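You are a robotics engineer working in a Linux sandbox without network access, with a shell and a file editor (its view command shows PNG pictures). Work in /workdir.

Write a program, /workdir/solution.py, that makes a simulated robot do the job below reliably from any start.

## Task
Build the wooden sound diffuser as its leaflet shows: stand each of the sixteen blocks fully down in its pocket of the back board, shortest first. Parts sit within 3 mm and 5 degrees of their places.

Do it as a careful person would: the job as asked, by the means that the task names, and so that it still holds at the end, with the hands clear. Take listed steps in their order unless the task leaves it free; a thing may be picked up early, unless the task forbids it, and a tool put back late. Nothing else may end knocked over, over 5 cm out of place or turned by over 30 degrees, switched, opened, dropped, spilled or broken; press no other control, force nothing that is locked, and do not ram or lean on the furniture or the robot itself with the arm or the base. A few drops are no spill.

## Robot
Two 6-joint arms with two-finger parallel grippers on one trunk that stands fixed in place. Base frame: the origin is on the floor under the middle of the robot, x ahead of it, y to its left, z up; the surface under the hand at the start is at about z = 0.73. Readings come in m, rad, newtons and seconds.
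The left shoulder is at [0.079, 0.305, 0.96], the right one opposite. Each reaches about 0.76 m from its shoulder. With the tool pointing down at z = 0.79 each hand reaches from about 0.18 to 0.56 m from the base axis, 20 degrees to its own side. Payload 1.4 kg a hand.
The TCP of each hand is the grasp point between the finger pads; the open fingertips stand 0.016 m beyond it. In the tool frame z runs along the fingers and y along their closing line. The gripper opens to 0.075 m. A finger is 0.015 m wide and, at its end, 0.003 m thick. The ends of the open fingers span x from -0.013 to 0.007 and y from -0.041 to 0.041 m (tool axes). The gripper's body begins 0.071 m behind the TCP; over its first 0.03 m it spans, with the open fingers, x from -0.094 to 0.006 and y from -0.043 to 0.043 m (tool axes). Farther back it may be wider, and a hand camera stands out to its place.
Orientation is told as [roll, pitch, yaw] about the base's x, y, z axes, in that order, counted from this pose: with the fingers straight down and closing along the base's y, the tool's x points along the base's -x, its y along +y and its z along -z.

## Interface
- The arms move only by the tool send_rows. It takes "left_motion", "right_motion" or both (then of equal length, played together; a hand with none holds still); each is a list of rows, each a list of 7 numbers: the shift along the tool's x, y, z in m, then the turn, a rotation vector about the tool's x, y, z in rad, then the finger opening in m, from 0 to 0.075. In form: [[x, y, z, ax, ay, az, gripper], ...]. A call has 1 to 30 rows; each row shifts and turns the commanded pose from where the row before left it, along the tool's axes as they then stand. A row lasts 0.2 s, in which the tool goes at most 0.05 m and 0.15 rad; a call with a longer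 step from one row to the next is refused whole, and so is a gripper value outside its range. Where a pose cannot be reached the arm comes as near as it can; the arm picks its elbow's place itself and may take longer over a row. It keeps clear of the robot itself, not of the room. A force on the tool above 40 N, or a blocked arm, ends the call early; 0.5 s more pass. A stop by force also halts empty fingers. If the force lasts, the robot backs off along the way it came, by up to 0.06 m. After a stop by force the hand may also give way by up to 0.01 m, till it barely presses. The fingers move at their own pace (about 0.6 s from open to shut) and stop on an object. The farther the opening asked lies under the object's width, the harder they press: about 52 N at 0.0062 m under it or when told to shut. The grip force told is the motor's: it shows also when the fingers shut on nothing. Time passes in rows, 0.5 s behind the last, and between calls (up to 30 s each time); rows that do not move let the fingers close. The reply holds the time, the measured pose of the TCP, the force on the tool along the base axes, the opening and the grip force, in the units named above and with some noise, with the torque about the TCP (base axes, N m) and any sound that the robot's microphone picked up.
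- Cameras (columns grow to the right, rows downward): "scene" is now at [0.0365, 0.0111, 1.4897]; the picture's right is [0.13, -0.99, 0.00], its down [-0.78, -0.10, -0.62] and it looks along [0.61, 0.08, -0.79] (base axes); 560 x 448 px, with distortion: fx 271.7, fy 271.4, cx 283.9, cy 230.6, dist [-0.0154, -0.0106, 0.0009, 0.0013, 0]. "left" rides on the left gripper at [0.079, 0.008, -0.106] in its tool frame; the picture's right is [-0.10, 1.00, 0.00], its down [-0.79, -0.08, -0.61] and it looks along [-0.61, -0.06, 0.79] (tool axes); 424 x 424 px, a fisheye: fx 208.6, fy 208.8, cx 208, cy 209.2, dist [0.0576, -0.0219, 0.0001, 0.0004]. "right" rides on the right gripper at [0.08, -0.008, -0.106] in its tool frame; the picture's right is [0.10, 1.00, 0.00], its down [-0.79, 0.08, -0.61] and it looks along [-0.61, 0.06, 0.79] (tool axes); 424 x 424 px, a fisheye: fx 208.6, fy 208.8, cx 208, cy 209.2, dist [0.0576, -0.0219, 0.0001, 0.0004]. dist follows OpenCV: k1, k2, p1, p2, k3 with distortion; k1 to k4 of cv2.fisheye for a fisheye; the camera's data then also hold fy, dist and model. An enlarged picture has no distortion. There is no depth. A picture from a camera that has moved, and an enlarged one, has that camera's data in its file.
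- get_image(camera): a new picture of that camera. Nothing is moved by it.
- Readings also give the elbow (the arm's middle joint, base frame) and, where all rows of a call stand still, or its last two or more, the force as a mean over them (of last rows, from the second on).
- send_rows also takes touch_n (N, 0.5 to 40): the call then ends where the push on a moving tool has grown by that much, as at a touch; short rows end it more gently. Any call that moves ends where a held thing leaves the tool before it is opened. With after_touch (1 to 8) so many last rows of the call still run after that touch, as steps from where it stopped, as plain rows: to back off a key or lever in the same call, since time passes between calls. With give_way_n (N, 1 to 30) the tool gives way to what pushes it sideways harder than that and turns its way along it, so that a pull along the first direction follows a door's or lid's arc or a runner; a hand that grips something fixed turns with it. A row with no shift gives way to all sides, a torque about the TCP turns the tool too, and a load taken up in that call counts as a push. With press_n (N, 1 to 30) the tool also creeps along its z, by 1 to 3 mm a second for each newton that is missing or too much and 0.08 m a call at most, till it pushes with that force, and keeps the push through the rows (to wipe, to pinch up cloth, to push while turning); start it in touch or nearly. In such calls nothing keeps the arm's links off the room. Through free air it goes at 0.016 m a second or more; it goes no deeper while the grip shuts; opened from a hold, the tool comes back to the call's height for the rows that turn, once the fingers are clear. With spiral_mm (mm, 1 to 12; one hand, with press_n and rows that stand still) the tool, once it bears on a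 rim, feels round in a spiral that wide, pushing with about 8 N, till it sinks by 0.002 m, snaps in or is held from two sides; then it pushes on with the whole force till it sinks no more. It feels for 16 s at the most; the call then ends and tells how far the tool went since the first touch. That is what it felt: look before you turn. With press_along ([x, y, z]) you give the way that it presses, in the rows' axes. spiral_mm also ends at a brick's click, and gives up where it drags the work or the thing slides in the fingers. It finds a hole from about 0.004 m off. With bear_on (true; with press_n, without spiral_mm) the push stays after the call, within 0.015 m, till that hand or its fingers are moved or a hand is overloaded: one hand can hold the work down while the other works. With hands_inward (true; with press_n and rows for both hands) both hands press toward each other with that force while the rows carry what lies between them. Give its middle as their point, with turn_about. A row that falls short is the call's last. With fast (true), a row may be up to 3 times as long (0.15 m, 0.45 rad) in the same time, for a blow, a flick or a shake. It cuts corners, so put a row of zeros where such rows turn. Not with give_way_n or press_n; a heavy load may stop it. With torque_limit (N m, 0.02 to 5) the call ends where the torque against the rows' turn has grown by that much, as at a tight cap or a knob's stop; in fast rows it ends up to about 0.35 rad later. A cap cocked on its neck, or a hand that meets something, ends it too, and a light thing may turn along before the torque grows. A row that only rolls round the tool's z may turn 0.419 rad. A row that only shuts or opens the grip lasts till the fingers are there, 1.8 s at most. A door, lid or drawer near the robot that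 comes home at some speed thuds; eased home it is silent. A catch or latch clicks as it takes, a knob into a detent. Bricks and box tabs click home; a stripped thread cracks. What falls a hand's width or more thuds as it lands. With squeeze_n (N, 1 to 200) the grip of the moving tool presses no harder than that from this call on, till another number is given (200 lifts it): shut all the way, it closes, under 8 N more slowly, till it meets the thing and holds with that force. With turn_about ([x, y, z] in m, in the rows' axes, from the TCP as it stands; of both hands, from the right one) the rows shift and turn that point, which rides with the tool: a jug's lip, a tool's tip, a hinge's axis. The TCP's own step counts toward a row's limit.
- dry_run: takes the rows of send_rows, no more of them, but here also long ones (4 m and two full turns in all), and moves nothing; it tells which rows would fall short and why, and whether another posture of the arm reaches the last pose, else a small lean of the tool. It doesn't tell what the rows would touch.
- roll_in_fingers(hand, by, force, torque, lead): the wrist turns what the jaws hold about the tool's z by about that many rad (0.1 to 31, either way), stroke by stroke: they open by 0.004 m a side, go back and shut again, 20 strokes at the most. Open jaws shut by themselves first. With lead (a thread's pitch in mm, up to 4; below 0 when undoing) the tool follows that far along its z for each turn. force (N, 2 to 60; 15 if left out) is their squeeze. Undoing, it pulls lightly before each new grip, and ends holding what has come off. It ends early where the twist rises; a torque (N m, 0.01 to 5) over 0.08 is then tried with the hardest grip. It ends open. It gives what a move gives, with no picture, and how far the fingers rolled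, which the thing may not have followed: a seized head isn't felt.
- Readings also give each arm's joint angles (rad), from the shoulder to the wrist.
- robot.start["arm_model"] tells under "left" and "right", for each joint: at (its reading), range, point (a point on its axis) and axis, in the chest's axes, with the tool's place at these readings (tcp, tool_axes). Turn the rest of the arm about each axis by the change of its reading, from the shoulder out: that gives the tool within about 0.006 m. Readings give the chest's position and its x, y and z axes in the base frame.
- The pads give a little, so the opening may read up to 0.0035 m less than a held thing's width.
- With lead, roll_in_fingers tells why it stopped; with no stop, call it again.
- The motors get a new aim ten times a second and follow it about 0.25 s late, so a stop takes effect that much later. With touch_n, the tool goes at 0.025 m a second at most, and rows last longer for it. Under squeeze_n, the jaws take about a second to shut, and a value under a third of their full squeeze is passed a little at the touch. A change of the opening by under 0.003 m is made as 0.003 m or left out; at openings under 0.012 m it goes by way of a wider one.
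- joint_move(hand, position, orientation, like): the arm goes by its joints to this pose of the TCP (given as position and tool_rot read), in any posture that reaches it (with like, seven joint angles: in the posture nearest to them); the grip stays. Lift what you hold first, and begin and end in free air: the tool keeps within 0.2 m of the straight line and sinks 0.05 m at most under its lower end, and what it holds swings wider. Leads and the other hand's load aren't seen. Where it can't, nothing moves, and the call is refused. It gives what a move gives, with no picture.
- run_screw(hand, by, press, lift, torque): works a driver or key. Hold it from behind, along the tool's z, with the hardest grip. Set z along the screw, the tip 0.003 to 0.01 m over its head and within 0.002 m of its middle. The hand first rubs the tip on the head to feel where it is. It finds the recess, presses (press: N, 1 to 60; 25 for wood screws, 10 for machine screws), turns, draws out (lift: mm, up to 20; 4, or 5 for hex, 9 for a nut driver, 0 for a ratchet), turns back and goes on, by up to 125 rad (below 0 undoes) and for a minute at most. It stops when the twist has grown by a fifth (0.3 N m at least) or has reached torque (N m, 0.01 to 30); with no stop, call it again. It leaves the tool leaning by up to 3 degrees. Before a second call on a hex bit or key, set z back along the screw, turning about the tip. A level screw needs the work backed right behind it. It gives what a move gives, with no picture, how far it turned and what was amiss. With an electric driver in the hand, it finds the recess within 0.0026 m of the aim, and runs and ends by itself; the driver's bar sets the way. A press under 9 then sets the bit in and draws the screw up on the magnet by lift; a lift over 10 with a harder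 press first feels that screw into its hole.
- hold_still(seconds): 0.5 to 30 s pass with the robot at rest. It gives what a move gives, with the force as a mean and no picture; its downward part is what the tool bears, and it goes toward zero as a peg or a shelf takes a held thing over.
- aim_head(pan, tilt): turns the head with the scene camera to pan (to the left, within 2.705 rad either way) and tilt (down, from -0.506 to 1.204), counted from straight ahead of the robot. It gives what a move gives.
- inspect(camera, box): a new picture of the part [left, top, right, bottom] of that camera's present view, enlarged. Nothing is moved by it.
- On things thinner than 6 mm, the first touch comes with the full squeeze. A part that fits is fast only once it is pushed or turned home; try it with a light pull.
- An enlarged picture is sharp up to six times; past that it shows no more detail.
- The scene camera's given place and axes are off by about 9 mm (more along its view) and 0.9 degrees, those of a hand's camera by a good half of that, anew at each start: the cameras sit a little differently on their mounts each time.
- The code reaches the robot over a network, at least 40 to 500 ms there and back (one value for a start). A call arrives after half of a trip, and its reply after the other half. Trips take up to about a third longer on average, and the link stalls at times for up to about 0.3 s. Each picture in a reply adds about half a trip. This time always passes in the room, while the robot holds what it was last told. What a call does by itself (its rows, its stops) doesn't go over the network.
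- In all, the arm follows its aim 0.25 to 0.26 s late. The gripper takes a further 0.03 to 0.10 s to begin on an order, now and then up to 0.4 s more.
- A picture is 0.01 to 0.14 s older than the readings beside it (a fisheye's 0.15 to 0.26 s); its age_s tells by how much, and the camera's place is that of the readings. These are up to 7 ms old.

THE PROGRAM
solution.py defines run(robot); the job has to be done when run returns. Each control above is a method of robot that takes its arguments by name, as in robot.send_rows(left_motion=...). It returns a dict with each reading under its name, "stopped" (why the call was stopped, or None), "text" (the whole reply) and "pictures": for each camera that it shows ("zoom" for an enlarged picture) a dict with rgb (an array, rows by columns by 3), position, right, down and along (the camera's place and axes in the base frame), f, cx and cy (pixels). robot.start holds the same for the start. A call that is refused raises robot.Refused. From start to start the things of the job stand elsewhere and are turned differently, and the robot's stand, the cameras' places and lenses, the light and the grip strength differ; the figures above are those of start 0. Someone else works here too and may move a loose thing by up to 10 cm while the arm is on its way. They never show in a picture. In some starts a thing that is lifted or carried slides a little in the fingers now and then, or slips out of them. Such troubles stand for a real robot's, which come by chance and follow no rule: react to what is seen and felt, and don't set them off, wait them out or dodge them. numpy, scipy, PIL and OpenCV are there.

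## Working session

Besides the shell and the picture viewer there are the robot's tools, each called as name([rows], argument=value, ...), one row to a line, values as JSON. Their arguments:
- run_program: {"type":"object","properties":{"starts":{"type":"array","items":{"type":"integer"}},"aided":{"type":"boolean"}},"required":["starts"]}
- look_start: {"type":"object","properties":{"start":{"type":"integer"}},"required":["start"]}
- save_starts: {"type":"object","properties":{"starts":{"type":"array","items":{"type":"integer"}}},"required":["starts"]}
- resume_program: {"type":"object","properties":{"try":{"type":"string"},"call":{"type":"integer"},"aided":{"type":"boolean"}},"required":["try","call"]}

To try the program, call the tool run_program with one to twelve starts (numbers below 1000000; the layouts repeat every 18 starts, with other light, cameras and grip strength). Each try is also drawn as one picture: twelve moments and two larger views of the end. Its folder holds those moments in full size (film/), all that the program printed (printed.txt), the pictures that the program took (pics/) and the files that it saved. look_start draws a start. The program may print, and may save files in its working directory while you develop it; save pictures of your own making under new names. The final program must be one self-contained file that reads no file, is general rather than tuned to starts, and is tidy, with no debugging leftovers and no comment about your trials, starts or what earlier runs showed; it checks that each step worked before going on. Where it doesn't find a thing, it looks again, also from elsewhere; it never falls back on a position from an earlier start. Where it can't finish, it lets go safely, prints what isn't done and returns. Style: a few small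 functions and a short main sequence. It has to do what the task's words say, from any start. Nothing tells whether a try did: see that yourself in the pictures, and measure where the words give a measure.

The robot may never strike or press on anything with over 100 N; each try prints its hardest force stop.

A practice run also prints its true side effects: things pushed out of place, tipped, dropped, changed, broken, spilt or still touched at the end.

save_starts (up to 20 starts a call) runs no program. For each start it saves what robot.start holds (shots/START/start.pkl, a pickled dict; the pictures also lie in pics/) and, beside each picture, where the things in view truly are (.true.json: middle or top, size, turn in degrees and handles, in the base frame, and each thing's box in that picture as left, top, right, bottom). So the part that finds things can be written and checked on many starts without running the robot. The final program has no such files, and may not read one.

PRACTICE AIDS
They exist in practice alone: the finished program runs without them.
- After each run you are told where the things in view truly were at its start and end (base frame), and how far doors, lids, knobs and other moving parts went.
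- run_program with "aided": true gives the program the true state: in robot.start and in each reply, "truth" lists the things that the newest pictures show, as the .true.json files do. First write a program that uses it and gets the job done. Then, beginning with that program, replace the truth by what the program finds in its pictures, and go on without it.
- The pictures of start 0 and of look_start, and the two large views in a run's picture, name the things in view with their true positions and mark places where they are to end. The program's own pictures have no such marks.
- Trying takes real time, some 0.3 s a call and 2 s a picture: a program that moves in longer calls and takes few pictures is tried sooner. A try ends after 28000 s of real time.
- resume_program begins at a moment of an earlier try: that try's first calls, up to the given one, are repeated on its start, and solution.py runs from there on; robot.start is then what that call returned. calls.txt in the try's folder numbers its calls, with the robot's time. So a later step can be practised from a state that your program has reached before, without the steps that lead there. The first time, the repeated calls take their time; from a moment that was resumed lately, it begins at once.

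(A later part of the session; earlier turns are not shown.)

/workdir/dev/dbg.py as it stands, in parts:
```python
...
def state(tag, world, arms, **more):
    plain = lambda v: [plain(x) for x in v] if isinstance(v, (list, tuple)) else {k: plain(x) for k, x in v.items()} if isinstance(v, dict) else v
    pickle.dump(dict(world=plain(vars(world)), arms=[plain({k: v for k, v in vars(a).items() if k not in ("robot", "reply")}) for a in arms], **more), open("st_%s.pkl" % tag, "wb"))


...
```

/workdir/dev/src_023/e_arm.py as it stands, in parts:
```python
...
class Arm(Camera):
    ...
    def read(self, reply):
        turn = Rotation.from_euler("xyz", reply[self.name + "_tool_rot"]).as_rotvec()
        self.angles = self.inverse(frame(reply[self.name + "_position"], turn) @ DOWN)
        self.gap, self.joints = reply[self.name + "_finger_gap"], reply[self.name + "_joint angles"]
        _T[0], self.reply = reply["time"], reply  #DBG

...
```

run_program(starts=[90,94,96,99,102,105,107,92], aided=true)

```text
start 90: the program crashed; ended at 92 s after 55 calls; force stops 0; side effects: none; picture: runs/024_start90/film.png
truly, at the start (base frame, m): pale diffuser block middle [0.551, -0.213, 0.745], turned 97.0 degrees; pale diffuser block middle [0.586, -0.146, 0.745], turned -133.0 degrees; pale diffuser block middle [0.306, 0.13, 0.745], turned -100.0 degrees; pale diffuser block middle [0.592, -0.324, 0.745], turned 144.0 degrees; orange diffuser block middle [0.592, 0.196, 0.755], turned 45.0 degrees; orange diffuser block middle [0.454, -0.336, 0.755], turned 69.0 degrees; orange diffuser block middle [0.293, -0.2, 0.755], turned 63.0 degrees; orange diffuser block middle [0.327, 0.224, 0.755], turned -81.0 degrees; teal diffuser block middle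 [0.488, 0.133, 0.765], turned -56.0 degrees; teal diffuser block middle [0.46, -0.266, 0.765], turned -25.0 degrees; teal diffuser block middle [0.319, -0.296, 0.765], turned 146.0 degrees; teal diffuser block middle [0.494, 0.214, 0.765], turned 100.0 degrees; dark diffuser block middle [0.376, -0.213, 0.775], turned -95.0 degrees; dark diffuser block middle [0.562, 0.122, 0.775], turned -144.0 degrees; dark diffuser block middle [0.378, 0.118, 0.775], turned 22.0 degrees; dark diffuser block middle [0.574, 0.005, 0.775], turned -111.0 degrees
truly, at the end (base frame, m): pale diffuser block middle [0.46, -0.021, 0.774], turned 106.0 degrees; pale diffuser block middle [0.586, -0.146, 0.745], turned -133.0 degrees; pale diffuser block middle [0.398, -0.025, 0.76], turned -90.0 degrees; pale diffuser block middle [0.592, -0.324, 0.745], turned 144.0 degrees; orange diffuser block middle [0.592, 0.196, 0.755], turned 45.0 degrees; orange diffuser block middle [0.454, -0.336, 0.755], turned 69.0 degrees; orange diffuser block middle [0.293, -0.2, 0.755], turned 63.0 degrees; orange diffuser block middle [0.327, 0.224, 0.755], turned -81.0 degrees; teal diffuser block middle [0.488, 0.133, 0.765], turned -56.0 degrees; teal diffuser block middle [0.46, -0.266, 0.765], turned -25.0 degrees; teal diffuser block middle [0.319, -0.296, 0.765], turned 146.0 degrees; teal diffuser block middle [0.494, 0.214, 0.765], turned 100.0 degrees; dark diffuser block middle [0.376, -0.213, 0.775], turned -95.0 degrees; dark diffuser block middle [0.562, 0.122, 0.775], turned -144.0 degrees; dark diffuser block middle [0.378, 0.118, 0.775], turned 22.0 degrees; dark diffuser block middle [0.574, 0.005, 0.775], turned -111.0 degrees
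Trying anew: test drop.
Traceback (most recent call last):
  File "solution.py", line 1593, in build
    carry_out(world, move)
    ~~~~~~~~~^^^^^^^^^^^^^
  File "solution.py", line 1535, in carry_out
    insert(arm, world, move.goal)
    ~~~~~~^^^^^^^^^^^^^^^^^^^^^^^
  File "solution.py", line 1477, in insert
    travel(arm, world, raised(goal @ inv(arm.held.pose), POCKET_DEPTH + 0.022))
    ~~~~~~^^^^^^^^^^^^^^^^^^^^^^^^^^^^^^^^^^^^^^^^^^^^^^^^^^^^^^^^^^^^^^^^^^^^^
  File "solution.py", line 1173, in travel
    arm.follow(path[1:], 0.1 if arm.held else 0.2)
    ~~~~~~~~~~^^^^^^^^^^^^^^^^^^^^^^^^^^^^^^^^^^^^
  File "solution.py", line 880, in follow
    senses, miss = self.drive(np.array([np.interp(marks, way, joint) for joint in corners.T]).T, rest)
                   ~~~~~~~~~~^^^^^^^^^^^^^^^^^^^^^^^^^^^^^^^^^^^^^^^^^^^^^^^^^^^^^^^^^^^^^^^^^^^^^^^^^
  File "solution.py", line 869, in drive
    self.send([*aims] + [aims[-1]] * rest)
    ~~~~~~~~~^^^^^^^^^^^^^^^^^^^^^^^^^^^^^
  File "solution.py", line 853, in send
    if dropped: raise Mishap("test drop")  #DBG
                ^^^^^^^^^^^^^^^^^^^^^^^^^
<run_path>.Mishap: test drop

During handling of the above exception, another exception occurred:

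Traceback (most recent call last):
  File "solution.py", line 1607, in run
    build(robot, head, arms, world)
    ~~~~~^^^^^^^^^^^^^^^^^^^^^^^^^^
  File "solution.py", line 1599, in build
    state("m%d" % _N[0], world, arms)  #DBG
    ~~~~~^^^^^^^^^^^^^^^^^^^^^^^^^^^^
  File "solution.py", line 43, in state
    pickle.dump(dict(world=plain(vars(world)), arms=[plain({k: v for k, v in vars(a).items() if k not in ("robot", "reply")}) for a in arms], **more), open("st_%s.pkl" % tag, "wb"))
    ~~~~~~~~~~~^^^^^^^^^^^^^^^^^^^^^^^^^^^^^^^^^^^^^^^^^^^^^^^^^^^^^^^^^^^^^^^^^^^^^^^^^^^^^^^^^^^^^^^^^^^^^^^^^^^^^^^^^^^^^^^^^^^^^^^^^^^^^^^^^^^^^^^^^^^^^^^^^^^^^^^^^^^^^^^^^^^^^^
_pickle.PicklingError: Can't pickle <class '<run_path>.View'>: import of module '<run_path>' failed

start 94: the program crashed; ended at 353 s after 219 calls; force stops 0; side effects: none; picture: runs/024_start94/film.png
truly, at the start (base frame, m): pale diffuser block middle [0.344, -0.193, 0.745], turned -12.0 degrees; pale diffuser block middle [0.474, 0.177, 0.745], turned 137.0 degrees; pale diffuser block middle [0.315, 0.114, 0.745], turned -38.0 degrees; pale diffuser block middle [0.476, -0.212, 0.745], turned -31.0 degrees; orange diffuser block middle [0.383, 0.12, 0.755], turned -91.0 degrees; orange diffuser block middle [0.182, -0.228, 0.755], turned -156.0 degrees; orange diffuser block middle [0.185, -0.373, 0.755], turned 0.0 degrees; orange diffuser block middle [0.488, 0.011, 0.755], turned -90.0 degrees; teal diffuser block middle [0.477, -0.085, 0.765], turned 156.0 degrees; teal diffuser block middle [0.504, -0.301, 0.765], turned 82.0 degrees; teal diffuser block middle [0.253, -0.206, 0.765], turned -138.0 degrees; teal diffuser block middle [0.477, 0.094, 0.765],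 turned 132.0 degrees; dark diffuser block middle [0.248, -0.331, 0.775], turned 111.0 degrees; dark diffuser block middle [0.387, 0.185, 0.775], turned -88.0 degrees; dark diffuser block middle [0.234, 0.143, 0.775], turned -19.0 degrees; dark diffuser block middle [0.411, -0.264, 0.775], turned -179.0 degrees
truly, at the end (base frame, m): pale diffuser block middle [0.253, -0.069, 0.76], turned 0.0 degrees; pale diffuser block middle [0.298, -0.025, 0.76], turned 90.0 degrees; pale diffuser block middle [0.342, 0.02, 0.76], turned -90.0 degrees; pale diffuser block middle [0.387, -0.114, 0.76], turned -91.0 degrees; orange diffuser block middle [0.387, -0.025, 0.77], turned -90.0 degrees; orange diffuser block middle [0.182, -0.228, 0.755], turned -156.0 degrees; orange diffuser block middle [0.185, -0.373, 0.755], turned 0.0 degrees; orange diffuser block middle [0.279, 0.153, 0.75], turned -104.0 degrees; teal diffuser block middle [0.477, -0.085, 0.765], turned 156.0 degrees; teal diffuser block middle [0.504, -0.301, 0.765], turned 82.0 degrees; teal diffuser block middle [0.253, -0.206, 0.765], turned -138.0 degrees; teal diffuser block middle [0.477, 0.094, 0.765], turned 132.0 degrees; dark diffuser block middle [0.248, -0.331, 0.775], turned 111.0 degrees; dark diffuser block middle [0.387, 0.185, 0.775], turned -88.0 degrees; dark diffuser block middle [0.225, 0.149, 0.775], turned -16.0 degrees; dark diffuser block middle [0.411, -0.264, 0.775], turned -179.0 degrees
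Trying anew: test drop.
Traceback (most recent call last):
  File "solution.py", line 1593, in build
    carry_out(world, move)
    ~~~~~~~~~^^^^^^^^^^^^^
  File "solution.py", line 1535, in carry_out
    insert(arm, world, move.goal)
    ~~~~~~^^^^^^^^^^^^^^^^^^^^^^^
  File "solution.py", line 1477, in insert
    travel(arm, world, raised(goal @ inv(arm.held.pose), POCKET_DEPTH + 0.022))
    ~~~~~~^^^^^^^^^^^^^^^^^^^^^^^^^^^^^^^^^^^^^^^^^^^^^^^^^^^^^^^^^^^^^^^^^^^^^
  File "solution.py", line 1173, in travel
    arm.follow(path[1:], 0.1 if arm.held else 0.2)
    ~~~~~~~~~~^^^^^^^^^^^^^^^^^^^^^^^^^^^^^^^^^^^^
  File "solution.py", line 880, in follow
    senses, miss = self.drive(np.array([np.interp(marks, way, joint) for joint in corners.T]).T, rest)
                   ~~~~~~~~~~^^^^^^^^^^^^^^^^^^^^^^^^^^^^^^^^^^^^^^^^^^^^^^^^^^^^^^^^^^^^^^^^^^^^^^^^^
  File "solution.py", line 869, in drive
    self.send([*aims] + [aims[-1]] * rest)
    ~~~~~~~~~^^^^^^^^^^^^^^^^^^^^^^^^^^^^^
  File "solution.py", line 853, in send
    if dropped: raise Mishap("test drop")  #DBG
                ^^^^^^^^^^^^^^^^^^^^^^^^^
<run_path>.Mishap: test drop

During handling of the above exception, another exception occurred:

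Traceback (most recent call last):
  File "solution.py", line 1607, in run
    build(robot, head, arms, world)
    ~~~~~^^^^^^^^^^^^^^^^^^^^^^^^^^
  File "solution.py", line 1599, in build
    state("m%d" % _N[0], world, arms)  #DBG
    ~~~~~^^^^^^^^^^^^^^^^^^^^^^^^^^^^
  File "solution.py", line 43, in state
    pickle.dump(dict(world=plain(vars(world)), arms=[plain({k: v for k, v in vars(a).items() if k not in ("robot", "reply")}) for a in arms], **more), open("st_%s.pkl" % tag, "wb"))
    ~~~~~~~~~~~^^^^^^^^^^^^^^^^^^^^^^^^^^^^^^^^^^^^^^^^^^^^^^^^^^^^^^^^^^^^^^^^^^^^^^^^^^^^^^^^^^^^^^^^^^^^^^^^^^^^^^^^^^^^^^^^^^^^^^^^^^^^^^^^^^^^^^^^^^^^^^^^^^^^^^^^^^^^^^^^^^^^^^
_pickle.PicklingError: Can't pickle <class '<run_path>.View'>: import of module '<run_path>' failed

start 96: the program crashed; ended at 167 s after 100 calls; force stops 1, the hardest at 40 N; side effects: wd pale0 is still touched; picture: runs/024_start96/film.png
truly, at the start (base frame, m): pale diffuser block middle [0.45, -0.273, 0.745], turned -147.0 degrees; pale diffuser block middle [0.469, 0.2, 0.745], turned -80.0 degrees; pale diffuser block middle [0.283, 0.119, 0.745], turned 66.0 degrees; pale diffuser block middle [0.372, -0.305, 0.745], turned -65.0 degrees; orange diffuser block middle [0.307, 0.186, 0.755], turned 5.0 degrees; orange diffuser block middle [0.358, -0.208, 0.755], turned -90.0 degrees; orange diffuser block middle [0.241, -0.206, 0.755], turned 5.0 degrees; orange diffuser block middle [0.5, 0.12, 0.755], turned -126.0 degrees; teal diffuser block middle [0.537, 0.203, 0.765], turned 98.0 degrees; teal diffuser block middle [0.226, -0.295, 0.765], turned -60.0 degrees; teal diffuser block middle [0.297, -0.276, 0.765], turned 112.0 degrees; teal diffuser block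 middle [0.52, 0.002, 0.765], turned 22.0 degrees; dark diffuser block middle [0.465, -0.193, 0.775], turned 111.0 degrees; dark diffuser block middle [0.378, 0.193, 0.775], turned 26.0 degrees; dark diffuser block middle [0.428, 0.129, 0.775], turned 171.0 degrees; dark diffuser block middle [0.529, -0.274, 0.775], turned 56.0 degrees
truly, at the end (base frame, m): pale diffuser block middle [0.303, -0.069, 0.76], turned -90.0 degrees; pale diffuser block middle [0.469, 0.2, 0.745], turned -80.0 degrees; pale diffuser block middle [0.347, -0.024, 0.76], turned 90.0 degrees; pale diffuser block middle [0.393, 0.021, 0.76], turned -90.0 degrees; orange diffuser block middle [0.307, 0.186, 0.755], turned 5.0 degrees; orange diffuser block middle [0.358, -0.208, 0.755], turned -90.0 degrees; orange diffuser block middle [0.241, -0.206, 0.755], turned 5.0 degrees; orange diffuser block middle [0.5, 0.12, 0.755], turned -126.0 degrees; teal diffuser block middle [0.537, 0.203, 0.765], turned 98.0 degrees; teal diffuser block middle [0.226, -0.295, 0.765], turned -60.0 degrees; teal diffuser block middle [0.297, -0.276, 0.765], turned 112.0 degrees; teal diffuser block middle [0.52, 0.002, 0.765], turned 22.0 degrees; dark diffuser block middle [0.465, -0.193, 0.775], turned 111.0 degrees; dark diffuser block middle [0.378, 0.193, 0.775], turned 26.0 degrees; dark diffuser block middle [0.428, 0.129, 0.775], turned 171.0 degrees; dark diffuser block middle [0.529, -0.274, 0.775], turned 56.0 degrees
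Trying anew: stopped in row 8 (right hand): the force on the tool passed its limit at 40 N (the readings are from after the stop); the commanded pose is now the measured one.
Traceback (most recent call last):
  File "solution.py", line 1593, in build
    carry_out(world, move)
    ~~~~~~~~~^^^^^^^^^^^^^
  File "solution.py", line 1535, in carry_out
    insert(arm, world, move.goal)
    ~~~~~~^^^^^^^^^^^^^^^^^^^^^^^
  File "solution.py", line 1489, in insert
    if push(arm, arm.held.pose @ to_foot, mouth) > CAUGHT:
       ~~~~^^^^^^^^^^^^^^^^^^^^^^^^^^^^^^^^^^^^^
  File "solution.py", line 1459, in push
    arm.drive(arm.reach(raised(arm.pose, np.linspace(-0.002, -0.018, 6))), 2)
    ~~~~~~~~~^^^^^^^^^^^^^^^^^^^^^^^^^^^^^^^^^^^^^^^^^^^^^^^^^^^^^^^^^^^^^^^^
  File "solution.py", line 869, in drive
    self.send([*aims] + [aims[-1]] * rest)
    ~~~~~~~~~^^^^^^^^^^^^^^^^^^^^^^^^^^^^^
  File "solution.py", line 852, in send
    raise Mishap(reply["stopped"])
<run_path>.Mishap: stopped in row 8 (right hand): the force on the tool passed its limit at 40 N (the readings are from after the stop); the commanded pose is now the measured one

During handling of the above exception, another exception occurred:

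Traceback (most recent call last):
  File "solution.py", line 1607, in run
    build(robot, head, arms, world)
    ~~~~~^^^^^^^^^^^^^^^^^^^^^^^^^^
  File "solution.py", line 1599, in build
    state("m%d" % _N[0], world, arms)  #DBG
    ~~~~~^^^^^^^^^^^^^^^^^^^^^^^^^^^^
  File "solution.py", line 43, in state
    pickle.dump(dict(world=plain(vars(world)), arms=[plain({k: v for k, v in vars(a).items() if k not in ("robot", "reply")}) for a in arms], **more), open("st_%s.pkl" % tag, "wb"))
    ~~~~~~~~~~~^^^^^^^^^^^^^^^^^^^^^^^^^^^^^^^^^^^^^^^^^^^^^^^^^^^^^^^^^^^^^^^^^^^^^^^^^^^^^^^^^^^^^^^^^^^^^^^^^^^^^^^^^^^^^^^^^^^^^^^^^^^^^^^^^^^^^^^^^^^^^^^^^^^^^^^^^^^^^^^^^^^^^^
_pickle.PicklingError: Can't pickle <class '<run_path>.View'>: import of module '<run_path>' failed

start 99: the program crashed; ended at 280 s after 152 calls; force stops 0; side effects: none; picture: runs/024_start99/film.png
truly, at the start (base frame, m): pale diffuser block middle [0.629, -0.182, 0.745], turned 57.0 degrees; pale diffuser block middle [0.425, 0.113, 0.745], turned -79.0 degrees; pale diffuser block middle [0.336, 0.185, 0.745], turned 86.0 degrees; pale diffuser block middle [0.638, -0.107, 0.745], turned 40.0 degrees; orange diffuser block middle [0.318, 0.121, 0.755], turned 52.0 degrees; orange diffuser block middle [0.481, -0.291, 0.755], turned 84.0 degrees; orange diffuser block middle [0.542, -0.217, 0.755], turned -128.0 degrees; orange diffuser block middle [0.614, -0.021, 0.755], turned 3.0 degrees; teal diffuser block middle [0.487, 0.112, 0.765], turned -99.0 degrees; teal diffuser block middle [0.399, -0.216, 0.765], turned -173.0 degrees; teal diffuser block middle [0.4, -0.287, 0.765], turned -49.0 degrees; teal diffuser block middle [0.618, 0.071, 0.765], turned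 -172.0 degrees; dark diffuser block middle [0.466, -0.204, 0.775], turned -102.0 degrees; dark diffuser block middle [0.535, 0.202, 0.775], turned 13.0 degrees; dark diffuser block middle [0.405, 0.193, 0.775], turned 100.0 degrees; dark diffuser block middle [0.612, -0.305, 0.775], turned 87.0 degrees
truly, at the end (base frame, m): pale diffuser block middle [0.538, -0.114, 0.76], turned 90.0 degrees; pale diffuser block middle [0.493, 0.02, 0.76], turned -90.0 degrees; pale diffuser block middle [0.403, -0.07, 0.76], turned 90.0 degrees; pale diffuser block middle [0.638, -0.107, 0.745], turned 40.0 degrees; orange diffuser block middle [0.318, 0.121, 0.755], turned 52.0 degrees; orange diffuser block middle [0.481, -0.291, 0.755], turned 84.0 degrees; orange diffuser block middle [0.542, -0.217, 0.755], turned -128.0 degrees; orange diffuser block middle [0.614, -0.021, 0.755], turned 3.0 degrees; teal diffuser block middle [0.487, 0.112, 0.765], turned -99.0 degrees; teal diffuser block middle [0.399, -0.216, 0.765], turned -173.0 degrees; teal diffuser block middle [0.4, -0.287, 0.765], turned -49.0 degrees; teal diffuser block middle [0.618, 0.071, 0.765], turned -172.0 degrees; dark diffuser block middle [0.556, -0.277, 0.776], turned -124.0 degrees; dark diffuser block middle [0.535, 0.202, 0.775], turned 13.0 degrees; dark diffuser block middle [0.45, 0.195, 0.775], turned 90.0 degrees; dark diffuser block middle [0.673, -0.308, 0.75], turned 87.0 degrees
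Trying anew: test drop.
Traceback (most recent call last):
  File "solution.py", line 1593, in build
    carry_out(world, move)
    ~~~~~~~~~^^^^^^^^^^^^^
  File "solution.py", line 1534, in carry_out
    return set_down(arm, world, move.goal)
  File "solution.py", line 1510, in set_down
    travel(arm, world, raised(goal @ inv(arm.held.pose), 0.02))
    ~~~~~~^^^^^^^^^^^^^^^^^^^^^^^^^^^^^^^^^^^^^^^^^^^^^^^^^^^^^
  File "solution.py", line 1173, in travel
    arm.follow(path[1:], 0.1 if arm.held else 0.2)
    ~~~~~~~~~~^^^^^^^^^^^^^^^^^^^^^^^^^^^^^^^^^^^^
  File "solution.py", line 880, in follow
    senses, miss = self.drive(np.array([np.interp(marks, way, joint) for joint in corners.T]).T, rest)
                   ~~~~~~~~~~^^^^^^^^^^^^^^^^^^^^^^^^^^^^^^^^^^^^^^^^^^^^^^^^^^^^^^^^^^^^^^^^^^^^^^^^^
  File "solution.py", line 869, in drive
    self.send([*aims] + [aims[-1]] * rest)
    ~~~~~~~~~^^^^^^^^^^^^^^^^^^^^^^^^^^^^^
  File "solution.py", line 853, in send
    if dropped: raise Mishap("test drop")  #DBG
                ^^^^^^^^^^^^^^^^^^^^^^^^^
<run_path>.Mishap: test drop

During handling of the above exception, another exception occurred:

Traceback (most recent call last):
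  File "solution.py", line 1607, in run
    build(robot, head, arms, world)
    ~~~~~^^^^^^^^^^^^^^^^^^^^^^^^^^
  File "solution.py", line 1599, in build
    state("m%d" % _N[0], world, arms)  #DBG
    ~~~~~^^^^^^^^^^^^^^^^^^^^^^^^^^^^
  File "solution.py", line 43, in state
    pickle.dump(dict(world=plain(vars(world)), arms=[plain({k: v for k, v in vars(a).items() if k not in ("robot", "reply")}) for a in arms], **more), open("st_%s.pkl" % tag, "wb"))
    ~~~~~~~~~~~^^^^^^^^^^^^^^^^^^^^^^^^^^^^^^^^^^^^^^^^^^^^^^^^^^^^^^^^^^^^^^^^^^^^^^^^^^^^^^^^^^^^^^^^^^^^^^^^^^^^^^^^^^^^^^^^^^^^^^^^^^^^^^^^^^^^^^^^^^^^^^^^^^^^^^^^^^^^^^^^^^^^^^
_pickle.PicklingError: Can't pickle <class '<run_path>.View'>: import of module '<run_path>' failed

start 102: the program crashed; ended at 714 s after 398 calls; force stops 0; side effects: none; picture: runs/024_start102/film.png
truly, at the start (base frame, m): pale diffuser block middle [0.382, -0.229, 0.745], turned 117.0 degrees; pale diffuser block middle [0.371, 0.2, 0.745], turned -89.0 degrees; pale diffuser block middle [0.243, 0.207, 0.745], turned 42.0 degrees; pale diffuser block middle [0.535, -0.147, 0.745], turned 142.0 degrees; orange diffuser block middle [0.498, 0.121, 0.755], turned -72.0 degrees; orange diffuser block middle [0.249, -0.312, 0.755], turned 46.0 degrees; orange diffuser block middle [0.521, -0.32, 0.755], turned 95.0 degrees; orange diffuser block middle [0.536, 0.02, 0.755], turned 65.0 degrees; teal diffuser block middle [0.518, 0.206, 0.765], turned 30.0 degrees; teal diffuser block middle [0.256, -0.215, 0.765], turned 102.0 degrees; teal diffuser block middle [0.399, -0.33, 0.765], turned -108.0 degrees; teal diffuser block middle [0.387, 0.139, 0.765], turned 92.0 degrees; dark diffuser block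 middle [0.494, -0.252, 0.775], turned -173.0 degrees; dark diffuser block middle [0.324, 0.123, 0.775], turned -103.0 degrees; dark diffuser block middle [0.228, 0.13, 0.775], turned -91.0 degrees; dark diffuser block middle [0.544, -0.052, 0.775], turned -82.0 degrees
truly, at the end (base frame, m): pale diffuser block middle [0.348, -0.025, 0.76], turned -90.0 degrees; pale diffuser block middle [0.392, 0.02, 0.76], turned 180.0 degrees; pale diffuser block middle [0.303, -0.07, 0.76], turned -90.0 degrees; pale diffuser block middle [0.437, -0.114, 0.76], turned 90.0 degrees; orange diffuser block middle [0.437, -0.025, 0.77], turned 0.0 degrees; orange diffuser block middle [0.392, -0.114, 0.77], turned 90.0 degrees; orange diffuser block middle [0.347, -0.069, 0.77], turned 180.0 degrees; orange diffuser block middle [0.303, 0.02, 0.77], turned 0.0 degrees; teal diffuser block middle [0.348, 0.02, 0.78], turned 0.0 degrees; teal diffuser block middle [0.437, -0.07, 0.78], turned 89.0 degrees; teal diffuser block middle [0.393, -0.025, 0.78], turned 0.0 degrees; teal diffuser block middle [0.303, -0.115, 0.78], turned 0.0 degrees; dark diffuser block middle [0.494, -0.252, 0.775], turned -173.0 degrees; dark diffuser block middle [0.324, 0.123, 0.775], turned -103.0 degrees; dark diffuser block middle [0.241, 0.174, 0.75], turned 108.0 degrees; dark diffuser block middle [0.544, -0.052, 0.775], turned -82.0 degrees
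Trying anew: test drop.
Traceback (most recent call last):
  File "solution.py", line 1593, in build
    carry_out(world, move)
    ~~~~~~~~~^^^^^^^^^^^^^
  File "solution.py", line 1535, in carry_out
    insert(arm, world, move.goal)
    ~~~~~~^^^^^^^^^^^^^^^^^^^^^^^
  File "solution.py", line 1477, in insert
    travel(arm, world, raised(goal @ inv(arm.held.pose), POCKET_DEPTH + 0.022))
    ~~~~~~^^^^^^^^^^^^^^^^^^^^^^^^^^^^^^^^^^^^^^^^^^^^^^^^^^^^^^^^^^^^^^^^^^^^^
  File "solution.py", line 1173, in travel
    arm.follow(path[1:], 0.1 if arm.held else 0.2)
    ~~~~~~~~~~^^^^^^^^^^^^^^^^^^^^^^^^^^^^^^^^^^^^
  File "solution.py", line 880, in follow
    senses, miss = self.drive(np.array([np.interp(marks, way, joint) for joint in corners.T]).T, rest)
                   ~~~~~~~~~~^^^^^^^^^^^^^^^^^^^^^^^^^^^^^^^^^^^^^^^^^^^^^^^^^^^^^^^^^^^^^^^^^^^^^^^^^
  File "solution.py", line 869, in drive
    self.send([*aims] + [aims[-1]] * rest)
    ~~~~~~~~~^^^^^^^^^^^^^^^^^^^^^^^^^^^^^
  File "solution.py", line 853, in send
    if dropped: raise Mishap("test drop")  #DBG
                ^^^^^^^^^^^^^^^^^^^^^^^^^
<run_path>.Mishap: test drop

During handling of the above exception, another exception occurred:

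Traceback (most recent call last):
  File "solution.py", line 1607, in run
    build(robot, head, arms, world)
    ~~~~~^^^^^^^^^^^^^^^^^^^^^^^^^^
  File "solution.py", line 1599, in build
    state("m%d" % _N[0], world, arms)  #DBG
    ~~~~~^^^^^^^^^^^^^^^^^^^^^^^^^^^^
  File "solution.py", line 43, in state
    pickle.dump(dict(world=plain(vars(world)), arms=[plain({k: v for k, v in vars(a).items() if k not in ("robot", "reply")}) for a in arms], **more), open("st_%s.pkl" % tag, "wb"))
    ~~~~~~~~~~~^^^^^^^^^^^^^^^^^^^^^^^^^^^^^^^^^^^^^^^^^^^^^^^^^^^^^^^^^^^^^^^^^^^^^^^^^^^^^^^^^^^^^^^^^^^^^^^^^^^^^^^^^^^^^^^^^^^^^^^^^^^^^^^^^^^^^^^^^^^^^^^^^^^^^^^^^^^^^^^^^^^^^^
_pickle.PicklingError: Can't pickle <class '<run_path>.View'>: import of module '<run_path>' failed

start 105: the program crashed; ended at 227 s after 128 calls; force stops 0; side effects: none; picture: runs/024_start105/film.png
truly, at the start (base frame, m): pale diffuser block middle [0.352, -0.144, 0.745], turned -82.0 degrees; pale diffuser block middle [0.359, 0.25, 0.745], turned -34.0 degrees; pale diffuser block middle [0.284, 0.226, 0.745], turned 117.0 degrees; pale diffuser block middle [0.233, -0.171, 0.745], turned 3.0 degrees; orange diffuser block middle [0.49, 0.244, 0.755], turned 33.0 degrees; orange diffuser block middle [0.386, -0.233, 0.755], turned 136.0 degrees; orange diffuser block middle [0.189, -0.258, 0.755], turned -10.0 degrees; orange diffuser block middle [0.473, 0.004, 0.755], turned 140.0 degrees; teal diffuser block middle [0.412, 0.169, 0.765], turned -30.0 degrees; teal diffuser block middle [0.491, -0.108, 0.765], turned 155.0 degrees; teal diffuser block middle [0.29, -0.227, 0.765], turned 87.0 degrees; teal diffuser block middle [0.491, 0.125, 0.765], turned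 155.0 degrees; dark diffuser block middle [0.479, -0.189, 0.775], turned 49.0 degrees; dark diffuser block middle [0.333, 0.156, 0.775], turned 133.0 degrees; dark diffuser block middle [0.197, 0.182, 0.775], turned -25.0 degrees; dark diffuser block middle [0.482, -0.277, 0.775], turned 142.0 degrees
truly, at the end (base frame, m): pale diffuser block middle [0.387, -0.064, 0.76], turned 180.0 degrees; pale diffuser block middle [0.298, 0.025, 0.76], turned 180.0 degrees; pale diffuser block middle [0.259, 0.027, 0.774], turned 113.0 degrees; pale diffuser block middle [0.343, 0.07, 0.76], turned 0.0 degrees; orange diffuser block middle [0.49, 0.244, 0.755], turned 33.0 degrees; orange diffuser block middle [0.386, -0.233, 0.755], turned 136.0 degrees; orange diffuser block middle [0.189, -0.258, 0.755], turned -10.0 degrees; orange diffuser block middle [0.473, 0.004, 0.755], turned 140.0 degrees; teal diffuser block middle [0.412, 0.169, 0.765], turned -30.0 degrees; teal diffuser block middle [0.491, -0.108, 0.765], turned 155.0 degrees; teal diffuser block middle [0.29, -0.227, 0.765], turned 87.0 degrees; teal diffuser block middle [0.491, 0.125, 0.765], turned 155.0 degrees; dark diffuser block middle [0.479, -0.189, 0.775], turned 49.0 degrees; dark diffuser block middle [0.333, 0.156, 0.775], turned 133.0 degrees; dark diffuser block middle [0.197, 0.182, 0.775], turned -25.0 degrees; dark diffuser block middle [0.482, -0.277, 0.775], turned 142.0 degrees
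Trying anew: test drop.
Traceback (most recent call last):
  File "solution.py", line 1593, in build
    carry_out(world, move)
    ~~~~~~~~~^^^^^^^^^^^^^
  File "solution.py", line 1535, in carry_out
    insert(arm, world, move.goal)
    ~~~~~~^^^^^^^^^^^^^^^^^^^^^^^
  File "solution.py", line 1477, in insert
    travel(arm, world, raised(goal @ inv(arm.held.pose), POCKET_DEPTH + 0.022))
    ~~~~~~^^^^^^^^^^^^^^^^^^^^^^^^^^^^^^^^^^^^^^^^^^^^^^^^^^^^^^^^^^^^^^^^^^^^^
  File "solution.py", line 1173, in travel
    arm.follow(path[1:], 0.1 if arm.held else 0.2)
    ~~~~~~~~~~^^^^^^^^^^^^^^^^^^^^^^^^^^^^^^^^^^^^
  File "solution.py", line 880, in follow
    senses, miss = self.drive(np.array([np.interp(marks, way, joint) for joint in corners.T]).T, rest)
                   ~~~~~~~~~~^^^^^^^^^^^^^^^^^^^^^^^^^^^^^^^^^^^^^^^^^^^^^^^^^^^^^^^^^^^^^^^^^^^^^^^^^
  File "solution.py", line 869, in drive
    self.send([*aims] + [aims[-1]] * rest)
    ~~~~~~~~~^^^^^^^^^^^^^^^^^^^^^^^^^^^^^
  File "solution.py", line 853, in send
    if dropped: raise Mishap("test drop")  #DBG
                ^^^^^^^^^^^^^^^^^^^^^^^^^
<run_path>.Mishap: test drop

During handling of the above exception, another exception occurred:

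Traceback (most recent call last):
  File "solution.py", line 1607, in run
    build(robot, head, arms, world)
    ~~~~~^^^^^^^^^^^^^^^^^^^^^^^^^^
  File "solution.py", line 1599, in build
    state("m%d" % _N[0], world, arms)  #DBG
    ~~~~~^^^^^^^^^^^^^^^^^^^^^^^^^^^^
  File "solution.py", line 43, in state
    pickle.dump(dict(world=plain(vars(world)), arms=[plain({k: v for k, v in vars(a).items() if k not in ("robot", "reply")}) for a in arms], **more), open("st_%s.pkl" % tag, "wb"))
    ~~~~~~~~~~~^^^^^^^^^^^^^^^^^^^^^^^^^^^^^^^^^^^^^^^^^^^^^^^^^^^^^^^^^^^^^^^^^^^^^^^^^^^^^^^^^^^^^^^^^^^^^^^^^^^^^^^^^^^^^^^^^^^^^^^^^^^^^^^^^^^^^^^^^^^^^^^^^^^^^^^^^^^^^^^^^^^^^^
_pickle.PicklingError: Can't pickle <class '<run_path>.View'>: import of module '<run_path>' failed

start 107: the program crashed; ended at 658 s after 415 calls; force stops 0; side effects: none; picture: runs/024_start107/film.png
truly, at the start (base frame, m): pale diffuser block middle [0.409, -0.206, 0.745], turned -84.0 degrees; pale diffuser block middle [0.329, 0.153, 0.745], turned -179.0 degrees; pale diffuser block middle [0.199, 0.214, 0.745], turned 0.0 degrees; pale diffuser block middle [0.49, -0.33, 0.745], turned 74.0 degrees; orange diffuser block middle [0.483, 0.036, 0.755], turned -155.0 degrees; orange diffuser block middle [0.255, -0.321, 0.755], turned 63.0 degrees; orange diffuser block middle [0.491, -0.26, 0.755], turned -137.0 degrees; orange diffuser block middle [0.493, 0.143, 0.755], turned 96.0 degrees; teal diffuser block middle [0.397, 0.13, 0.765], turned -98.0 degrees; teal diffuser block middle [0.356, -0.294, 0.765], turned 34.0 degrees; teal diffuser block middle [0.26, -0.235, 0.765], turned -5.0 degrees; teal diffuser block middle [0.456, 0.204, 0.765], turned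 -7.0 degrees; dark diffuser block middle [0.338, -0.216, 0.775], turned -96.0 degrees; dark diffuser block middle [0.483, -0.092, 0.775], turned 120.0 degrees; dark diffuser block middle [0.259, 0.134, 0.775], turned 170.0 degrees; dark diffuser block middle [0.483, -0.163, 0.775], turned -65.0 degrees
truly, at the end (base frame, m): pale diffuser block middle [0.253, -0.07, 0.76], turned 0.0 degrees; pale diffuser block middle [0.387, -0.114, 0.76], turned 90.0 degrees; pale diffuser block middle [0.199, 0.214, 0.745], turned 0.0 degrees; pale diffuser block middle [0.342, 0.02, 0.76], turned -1.0 degrees; orange diffuser block middle [0.387, -0.025, 0.77], turned 180.0 degrees; orange diffuser block middle [0.252, 0.02, 0.77], turned 90.0 degrees; orange diffuser block middle [0.342, -0.114, 0.77], turned -90.0 degrees; orange diffuser block middle [0.298, -0.069, 0.77], turned 90.0 degrees; teal diffuser block middle [0.297, 0.02, 0.78], turned -90.0 degrees; teal diffuser block middle [0.308, -0.322, 0.75], turned -148.0 degrees; teal diffuser block middle [0.387, -0.07, 0.78], turned 90.0 degrees; teal diffuser block middle [0.253, -0.114, 0.78], turned -90.0 degrees; dark diffuser block middle [0.338, -0.216, 0.775], turned -96.0 degrees; dark diffuser block middle [0.483, -0.092, 0.775], turned 120.0 degrees; dark diffuser block middle [0.259, 0.134, 0.775], turned 170.0 degrees; dark diffuser block middle [0.483, -0.163, 0.775], turned -65.0 degrees
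Trying anew: test drop.
Traceback (most recent call last):
  File "solution.py", line 1593, in build
    carry_out(world, move)
    ~~~~~~~~~^^^^^^^^^^^^^
  File "solution.py", line 1535, in carry_out
    insert(arm, world, move.goal)
    ~~~~~~^^^^^^^^^^^^^^^^^^^^^^^
  File "solution.py", line 1477, in insert
    travel(arm, world, raised(goal @ inv(arm.held.pose), POCKET_DEPTH + 0.022))
    ~~~~~~^^^^^^^^^^^^^^^^^^^^^^^^^^^^^^^^^^^^^^^^^^^^^^^^^^^^^^^^^^^^^^^^^^^^^
  File "solution.py", line 1172, in travel
    arm.slide(arm.pose_at(path[0]), 0.06, 0)
    ~~~~~~~~~^^^^^^^^^^^^^^^^^^^^^^^^^^^^^^^
  File "solution.py", line 896, in slide
    self.follow(self.reach(start @ frame(step[:, :3], step[:, 3:])), speed, rest)
    ~~~~~~~~~~~^^^^^^^^^^^^^^^^^^^^^^^^^^^^^^^^^^^^^^^^^^^^^^^^^^^^^^^^^^^^^^^^^^
  File "solution.py", line 880, in follow
    senses, miss = self.drive(np.array([np.interp(marks, way, joint) for joint in corners.T]).T, rest)
                   ~~~~~~~~~~^^^^^^^^^^^^^^^^^^^^^^^^^^^^^^^^^^^^^^^^^^^^^^^^^^^^^^^^^^^^^^^^^^^^^^^^^
  File "solution.py", line 869, in drive
    self.send([*aims] + [aims[-1]] * rest)
    ~~~~~~~~~^^^^^^^^^^^^^^^^^^^^^^^^^^^^^
  File "solution.py", line 853, in send
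    if dropped: raise Mishap("test drop")  #DBG
                ^^^^^^^^^^^^^^^^^^^^^^^^^
<run_path>.Mishap: test drop

During handling of the above exception, another exception occurred:

Traceback (most recent call last):
  File "solution.py", line 1607, in run
    build(robot, head, arms, world)
    ~~~~~^^^^^^^^^^^^^^^^^^^^^^^^^^
  File "solution.py", line 1599, in build
    state("m%d" % _N[0], world, arms)  #DBG
    ~~~~~^^^^^^^^^^^^^^^^^^^^^^^^^^^^
  File "solution.py", line 43, in state
    pickle.dump(dict(world=plain(vars(world)), arms=[plain({k: v for k, v in vars(a).items() if k not in ("robot", "reply")}) for a in arms], **more), open("st_%s.pkl" % tag, "wb"))
    ~~~~~~~~~~~^^^^^^^^^^^^^^^^^^^^^^^^^^^^^^^^^^^^^^^^^^^^^^^^^^^^^^^^^^^^^^^^^^^^^^^^^^^^^^^^^^^^^^^^^^^^^^^^^^^^^^^^^^^^^^^^^^^^^^^^^^^^^^^^^^^^^^^^^^^^^^^^^^^^^^^^^^^^^^^^^^^^^^
_pickle.PicklingError: Can't pickle <class '<run_path>.View'>: import of module '<run_path>' failed

start 92: the program crashed; ended at 367 s after 219 calls; force stops 0; side effects: none; picture: runs/024_start92/film.png
truly, at the start (base frame, m): pale diffuser block middle [0.576, -0.211, 0.745], turned 51.0 degrees; pale diffuser block middle [0.398, 0.113, 0.745], turned 101.0 degrees; pale diffuser block middle [0.587, 0.103, 0.745], turned -160.0 degrees; pale diffuser block middle [0.59, -0.318, 0.745], turned -164.0 degrees; orange diffuser block middle [0.476, 0.185, 0.755], turned -71.0 degrees; orange diffuser block middle [0.462, -0.213, 0.755], turned 164.0 degrees; orange diffuser block middle [0.326, -0.32, 0.755], turned 143.0 degrees; orange diffuser block middle [0.374, 0.205, 0.755], turned 32.0 degrees; teal diffuser block middle [0.581, 0.0, 0.765], turned 51.0 degrees; teal diffuser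 block middle [0.378, -0.228, 0.765], turned 175.0 degrees; teal diffuser block middle [0.298, -0.247, 0.765], turned -53.0 degrees; teal diffuser block middle [0.503, 0.112, 0.765], turned 3.0 degrees; dark diffuser block middle [0.429, -0.311, 0.775], turned -15.0 degrees; dark diffuser block middle [0.275, 0.12, 0.775], turned -173.0 degrees; dark diffuser block middle [0.266, 0.194, 0.775], turned 179.0 degrees; dark diffuser block middle [0.585, -0.085, 0.775], turned -91.0 degrees
truly, at the end (base frame, m): pale diffuser block middle [0.487, -0.114, 0.76], turned -1.0 degrees; pale diffuser block middle [0.398, -0.025, 0.76], turned 90.0 degrees; pale diffuser block middle [0.443, 0.02, 0.76], turned -180.0 degrees; pale diffuser block middle [0.353, -0.069, 0.76], turned -90.0 degrees; orange diffuser block middle [0.488, -0.025, 0.77], turned 0.0 degrees; orange diffuser block middle [0.406, -0.191, 0.75], turned 56.0 degrees; orange diffuser block middle [0.442, -0.114, 0.77], turned 180.0 degrees; orange diffuser block middle [0.353, 0.02, 0.77], turned 0.0 degrees; teal diffuser block middle [0.581, 0.0, 0.765], turned 51.0 degrees; teal diffuser block middle [0.374, -0.233, 0.765], turned -173.0 degrees; teal diffuser block middle [0.298, -0.247, 0.765], turned -53.0 degrees; teal diffuser block middle [0.503, 0.112, 0.765], turned 3.0 degrees; dark diffuser block middle [0.429, -0.311, 0.775], turned -15.0 degrees; dark diffuser block middle [0.275, 0.12, 0.775], turned -173.0 degrees; dark diffuser block middle [0.266, 0.194, 0.775], turned 179.0 degrees; dark diffuser block middle [0.585, -0.085, 0.775], turned -91.0 degrees
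Trying anew: test drop.
Traceback (most recent call last):
  File "solution.py", line 1593, in build
    carry_out(world, move)
    ~~~~~~~~~^^^^^^^^^^^^^
  File "solution.py", line 1535, in carry_out
    insert(arm, world, move.goal)
    ~~~~~~^^^^^^^^^^^^^^^^^^^^^^^
  File "solution.py", line 1477, in insert
    travel(arm, world, raised(goal @ inv(arm.held.pose), POCKET_DEPTH + 0.022))
    ~~~~~~^^^^^^^^^^^^^^^^^^^^^^^^^^^^^^^^^^^^^^^^^^^^^^^^^^^^^^^^^^^^^^^^^^^^^
  File "solution.py", line 1173, in travel
    arm.follow(path[1:], 0.1 if arm.held else 0.2)
    ~~~~~~~~~~^^^^^^^^^^^^^^^^^^^^^^^^^^^^^^^^^^^^
  File "solution.py", line 880, in follow
    senses, miss = self.drive(np.array([np.interp(marks, way, joint) for joint in corners.T]).T, rest)
                   ~~~~~~~~~~^^^^^^^^^^^^^^^^^^^^^^^^^^^^^^^^^^^^^^^^^^^^^^^^^^^^^^^^^^^^^^^^^^^^^^^^^
  File "solution.py", line 869, in drive
    self.send([*aims] + [aims[-1]] * rest)
    ~~~~~~~~~^^^^^^^^^^^^^^^^^^^^^^^^^^^^^
  File "solution.py", line 853, in send
    if dropped: raise Mishap("test drop")  #DBG
                ^^^^^^^^^^^^^^^^^^^^^^^^^
<run_path>.Mishap: test drop

During handling of the above exception, another exception occurred:

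Traceback (most recent call last):
  File "solution.py", line 1607, in run
    build(robot, head, arms, world)
    ~~~~~^^^^^^^^^^^^^^^^^^^^^^^^^^
  File "solution.py", line 1599, in build
    state("m%d" % _N[0], world, arms)  #DBG
    ~~~~~^^^^^^^^^^^^^^^^^^^^^^^^^^^^
  File "solution.py", line 43, in state
    pickle.dump(dict(world=plain(vars(world)), arms=[plain({k: v for k, v in vars(a).items() if k not in ("robot", "reply")}) for a in arms], **more), open("st_%s.pkl" % tag, "wb"))
    ~~~~~~~~~~~^^^^^^^^^^^^^^^^^^^^^^^^^^^^^^^^^^^^^^^^^^^^^^^^^^^^^^^^^^^^^^^^^^^^^^^^^^^^^^^^^^^^^^^^^^^^^^^^^^^^^^^^^^^^^^^^^^^^^^^^^^^^^^^^^^^^^^^^^^^^^^^^^^^^^^^^^^^^^^^^^^^^^^
_pickle.PicklingError: Can't pickle <class '<run_path>.View'>: import of module '<run_path>' failed
```

```bash
cd /workdir/dev; python - <<'E'
s=open('dbg.py').read()
s=s.replace("plain = lambda v: [plain(x)","plain = lambda v: None if isinstance(v, View) else [plain(x)").replace("plain(vars(world))","plain({k: v for k, v in vars(world).items() if k != 'change'})")
open('dbg.py','w').write(s)
E
./lg 024_start107 | head -24 | cut -c1-200; echo; ./lg 024_start96 | tail -14 | cut -c1-200; tail -4 ../runs/024_start96/calls.txt | cut -c1-400; grep -c DOUBTED ../runs/024*/dbg.txt; grep -h "confirm [0-]\|DOUBTED" ../runs/024*/dbg.txt
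```

```text
5 p2 board [320.88 -52.2 752.02 0.35 0.17 -0.7] [318.5 -51.78 758. 0. 0. -0.7] [1. 0.98 1.03]
5 p6 discovered 15 [np.int64(3), np.int64(1), np.int64(2), np.int64(0), np.int64(0), np.int64(2), np.int64(3), np.int64(1), np.int64(2), np.int64(0), np.int64(1), np.int64(3), np.int64(1), np.int64(3)
5 p6 travel left lifts [0. 0. 0. 0. 0.] tries 0 lack -127.4
19 p7 calibrate left 1.0 [-6.95 -2.37 8.54 -0.02 0. 0.01] [11.28 -23.43 -2.46 -2.74 -2.4 1.24]
19 p8 look left score 0.91 fix [-1.2 0.5 -0.3 -0.1 -0.1 -0.1]
19 p8 travel left lifts [0. 0. 0. 0. 0.] tries 0 lack -126.3
24 p8 travel right lifts [0. 0. 0. 0. 0.] tries 0 lack -80.1
28 p9 calibrate right 0.975 [-5.26 -1.1 0.26 0. 0. 0.] [5.4 -4.01 -3.37 -1.8 2.06 4.05]
28 p10 look right score 0.94 fix [-0.4 0.6 0.1 0.1 0.1 0.1]
28 p10 travel right lifts [0. 0. 0. 0. 0.] tries 0 lack -83.3
32 p12 review ['9:0.72/0.69/2.4']
32 p12 survey 1 15 {} 
32 p12 MOVE pale left 3 1.2 [0.33 0.15 0.74] lean 20 [0.39 -0.12]
32 p12 travel left lifts [0. 0. 0. 16.88 53.83] tries 1 lack -66.2
36 p13 look left score 0.87 fix [-1.7 -0.3 0.9 0.6 -0.3 -0.1]
36 p13 REPLANNED 2.685625877385752
36 p13 travel left lifts [0.33 13.58 26.95 40.39 53.87] tries 1 lack -90.0
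38 p14 look left score 0.91 fix [-1. -1.4 -0.7 -0.1 -0.2 -0.]
41 p15 look left score 0.88 fix [-1.4 0.4 3. 0.1 0. 0.]
41 p15 trim 0 [0.17 -1.33 -3.63]
44 p15 margin 0.008 at grasp [1.8 0.4 -0. -0.2 0.3 -0.1]
46 p15 gap 39.1
48 p16 held kept 0.92 [0.8 -0.9 -0.1] slid 1.00 [1.6 -1.5 -1.1] 
48 p16 travel left lifts [15.07 43.55 0. 0. 0.] tries 1 lack -15.0

136 p33 look right score 0.86 fix [0.1 1.6 -3.3 0.4 -0.2 0.1]
139 p34 look right score 0.90 fix [-3. 0.1 0.3 -0.3 0.3 -0.4]
141 p34 trim 1 [1.12 0.75 1.81]
144 p34 margin 0.012 at grasp [-0.2 0.1 -0.1 0.3 0.1 0.3]
145 p34 gap 39.1
147 p35 held kept 0.82 [-1.2 -0.4 0.1] slid 0.95 [-2. 2. -1.9] 
147 p35 travel right lifts [57.08 69.7 42.4 0. 10.5] tries 1 lack -15.0
154 p36 look right score 0.94 fix [5.2 0.5 1.2 0.6 0.3 0.2]
154 p37 held kept 1.00 [0.2 0.1 -0.] slid 1.00 [0.5 0.3 -1.2] 
156 p38 look right score 0.96 fix [-0.5 -0.1 -0.8 -0.1 0.1 -0.2]
160 p38 trim 2 [0.21 -0.23 -2.02]
164 p38 hover [2.5 2.3 4.6 0.6 -0.7 0.1] landed [-0.2 0.1 -1.3] [-0.9, -1.3]
167 p38 RESET [-0.3 -0.8 -0.4 0.1 -0. 0.]
167 p38 MISHAP stopped in row 8 (right hand): the force on the tool passed its limit at 40 N (the readings are from after the stop); the commanded pose is now the measured one
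97 162.2 s send_rows
98 164.0 s send_rows
99 166.0 s send_rows
100 166.8 s joint_move
../runs/024_start102/dbg.txt:0
../runs/024_start105/dbg.txt:0
../runs/024_start107/dbg.txt:0
../runs/024_start90/dbg.txt:0
../runs/024_start92/dbg.txt:0
../runs/024_start94/dbg.txt:0
../runs/024_start96/dbg.txt:0
../runs/024_start99/dbg.txt:0
123 p54 confirm 0 ['3:0.61/0.62/0.0']
```

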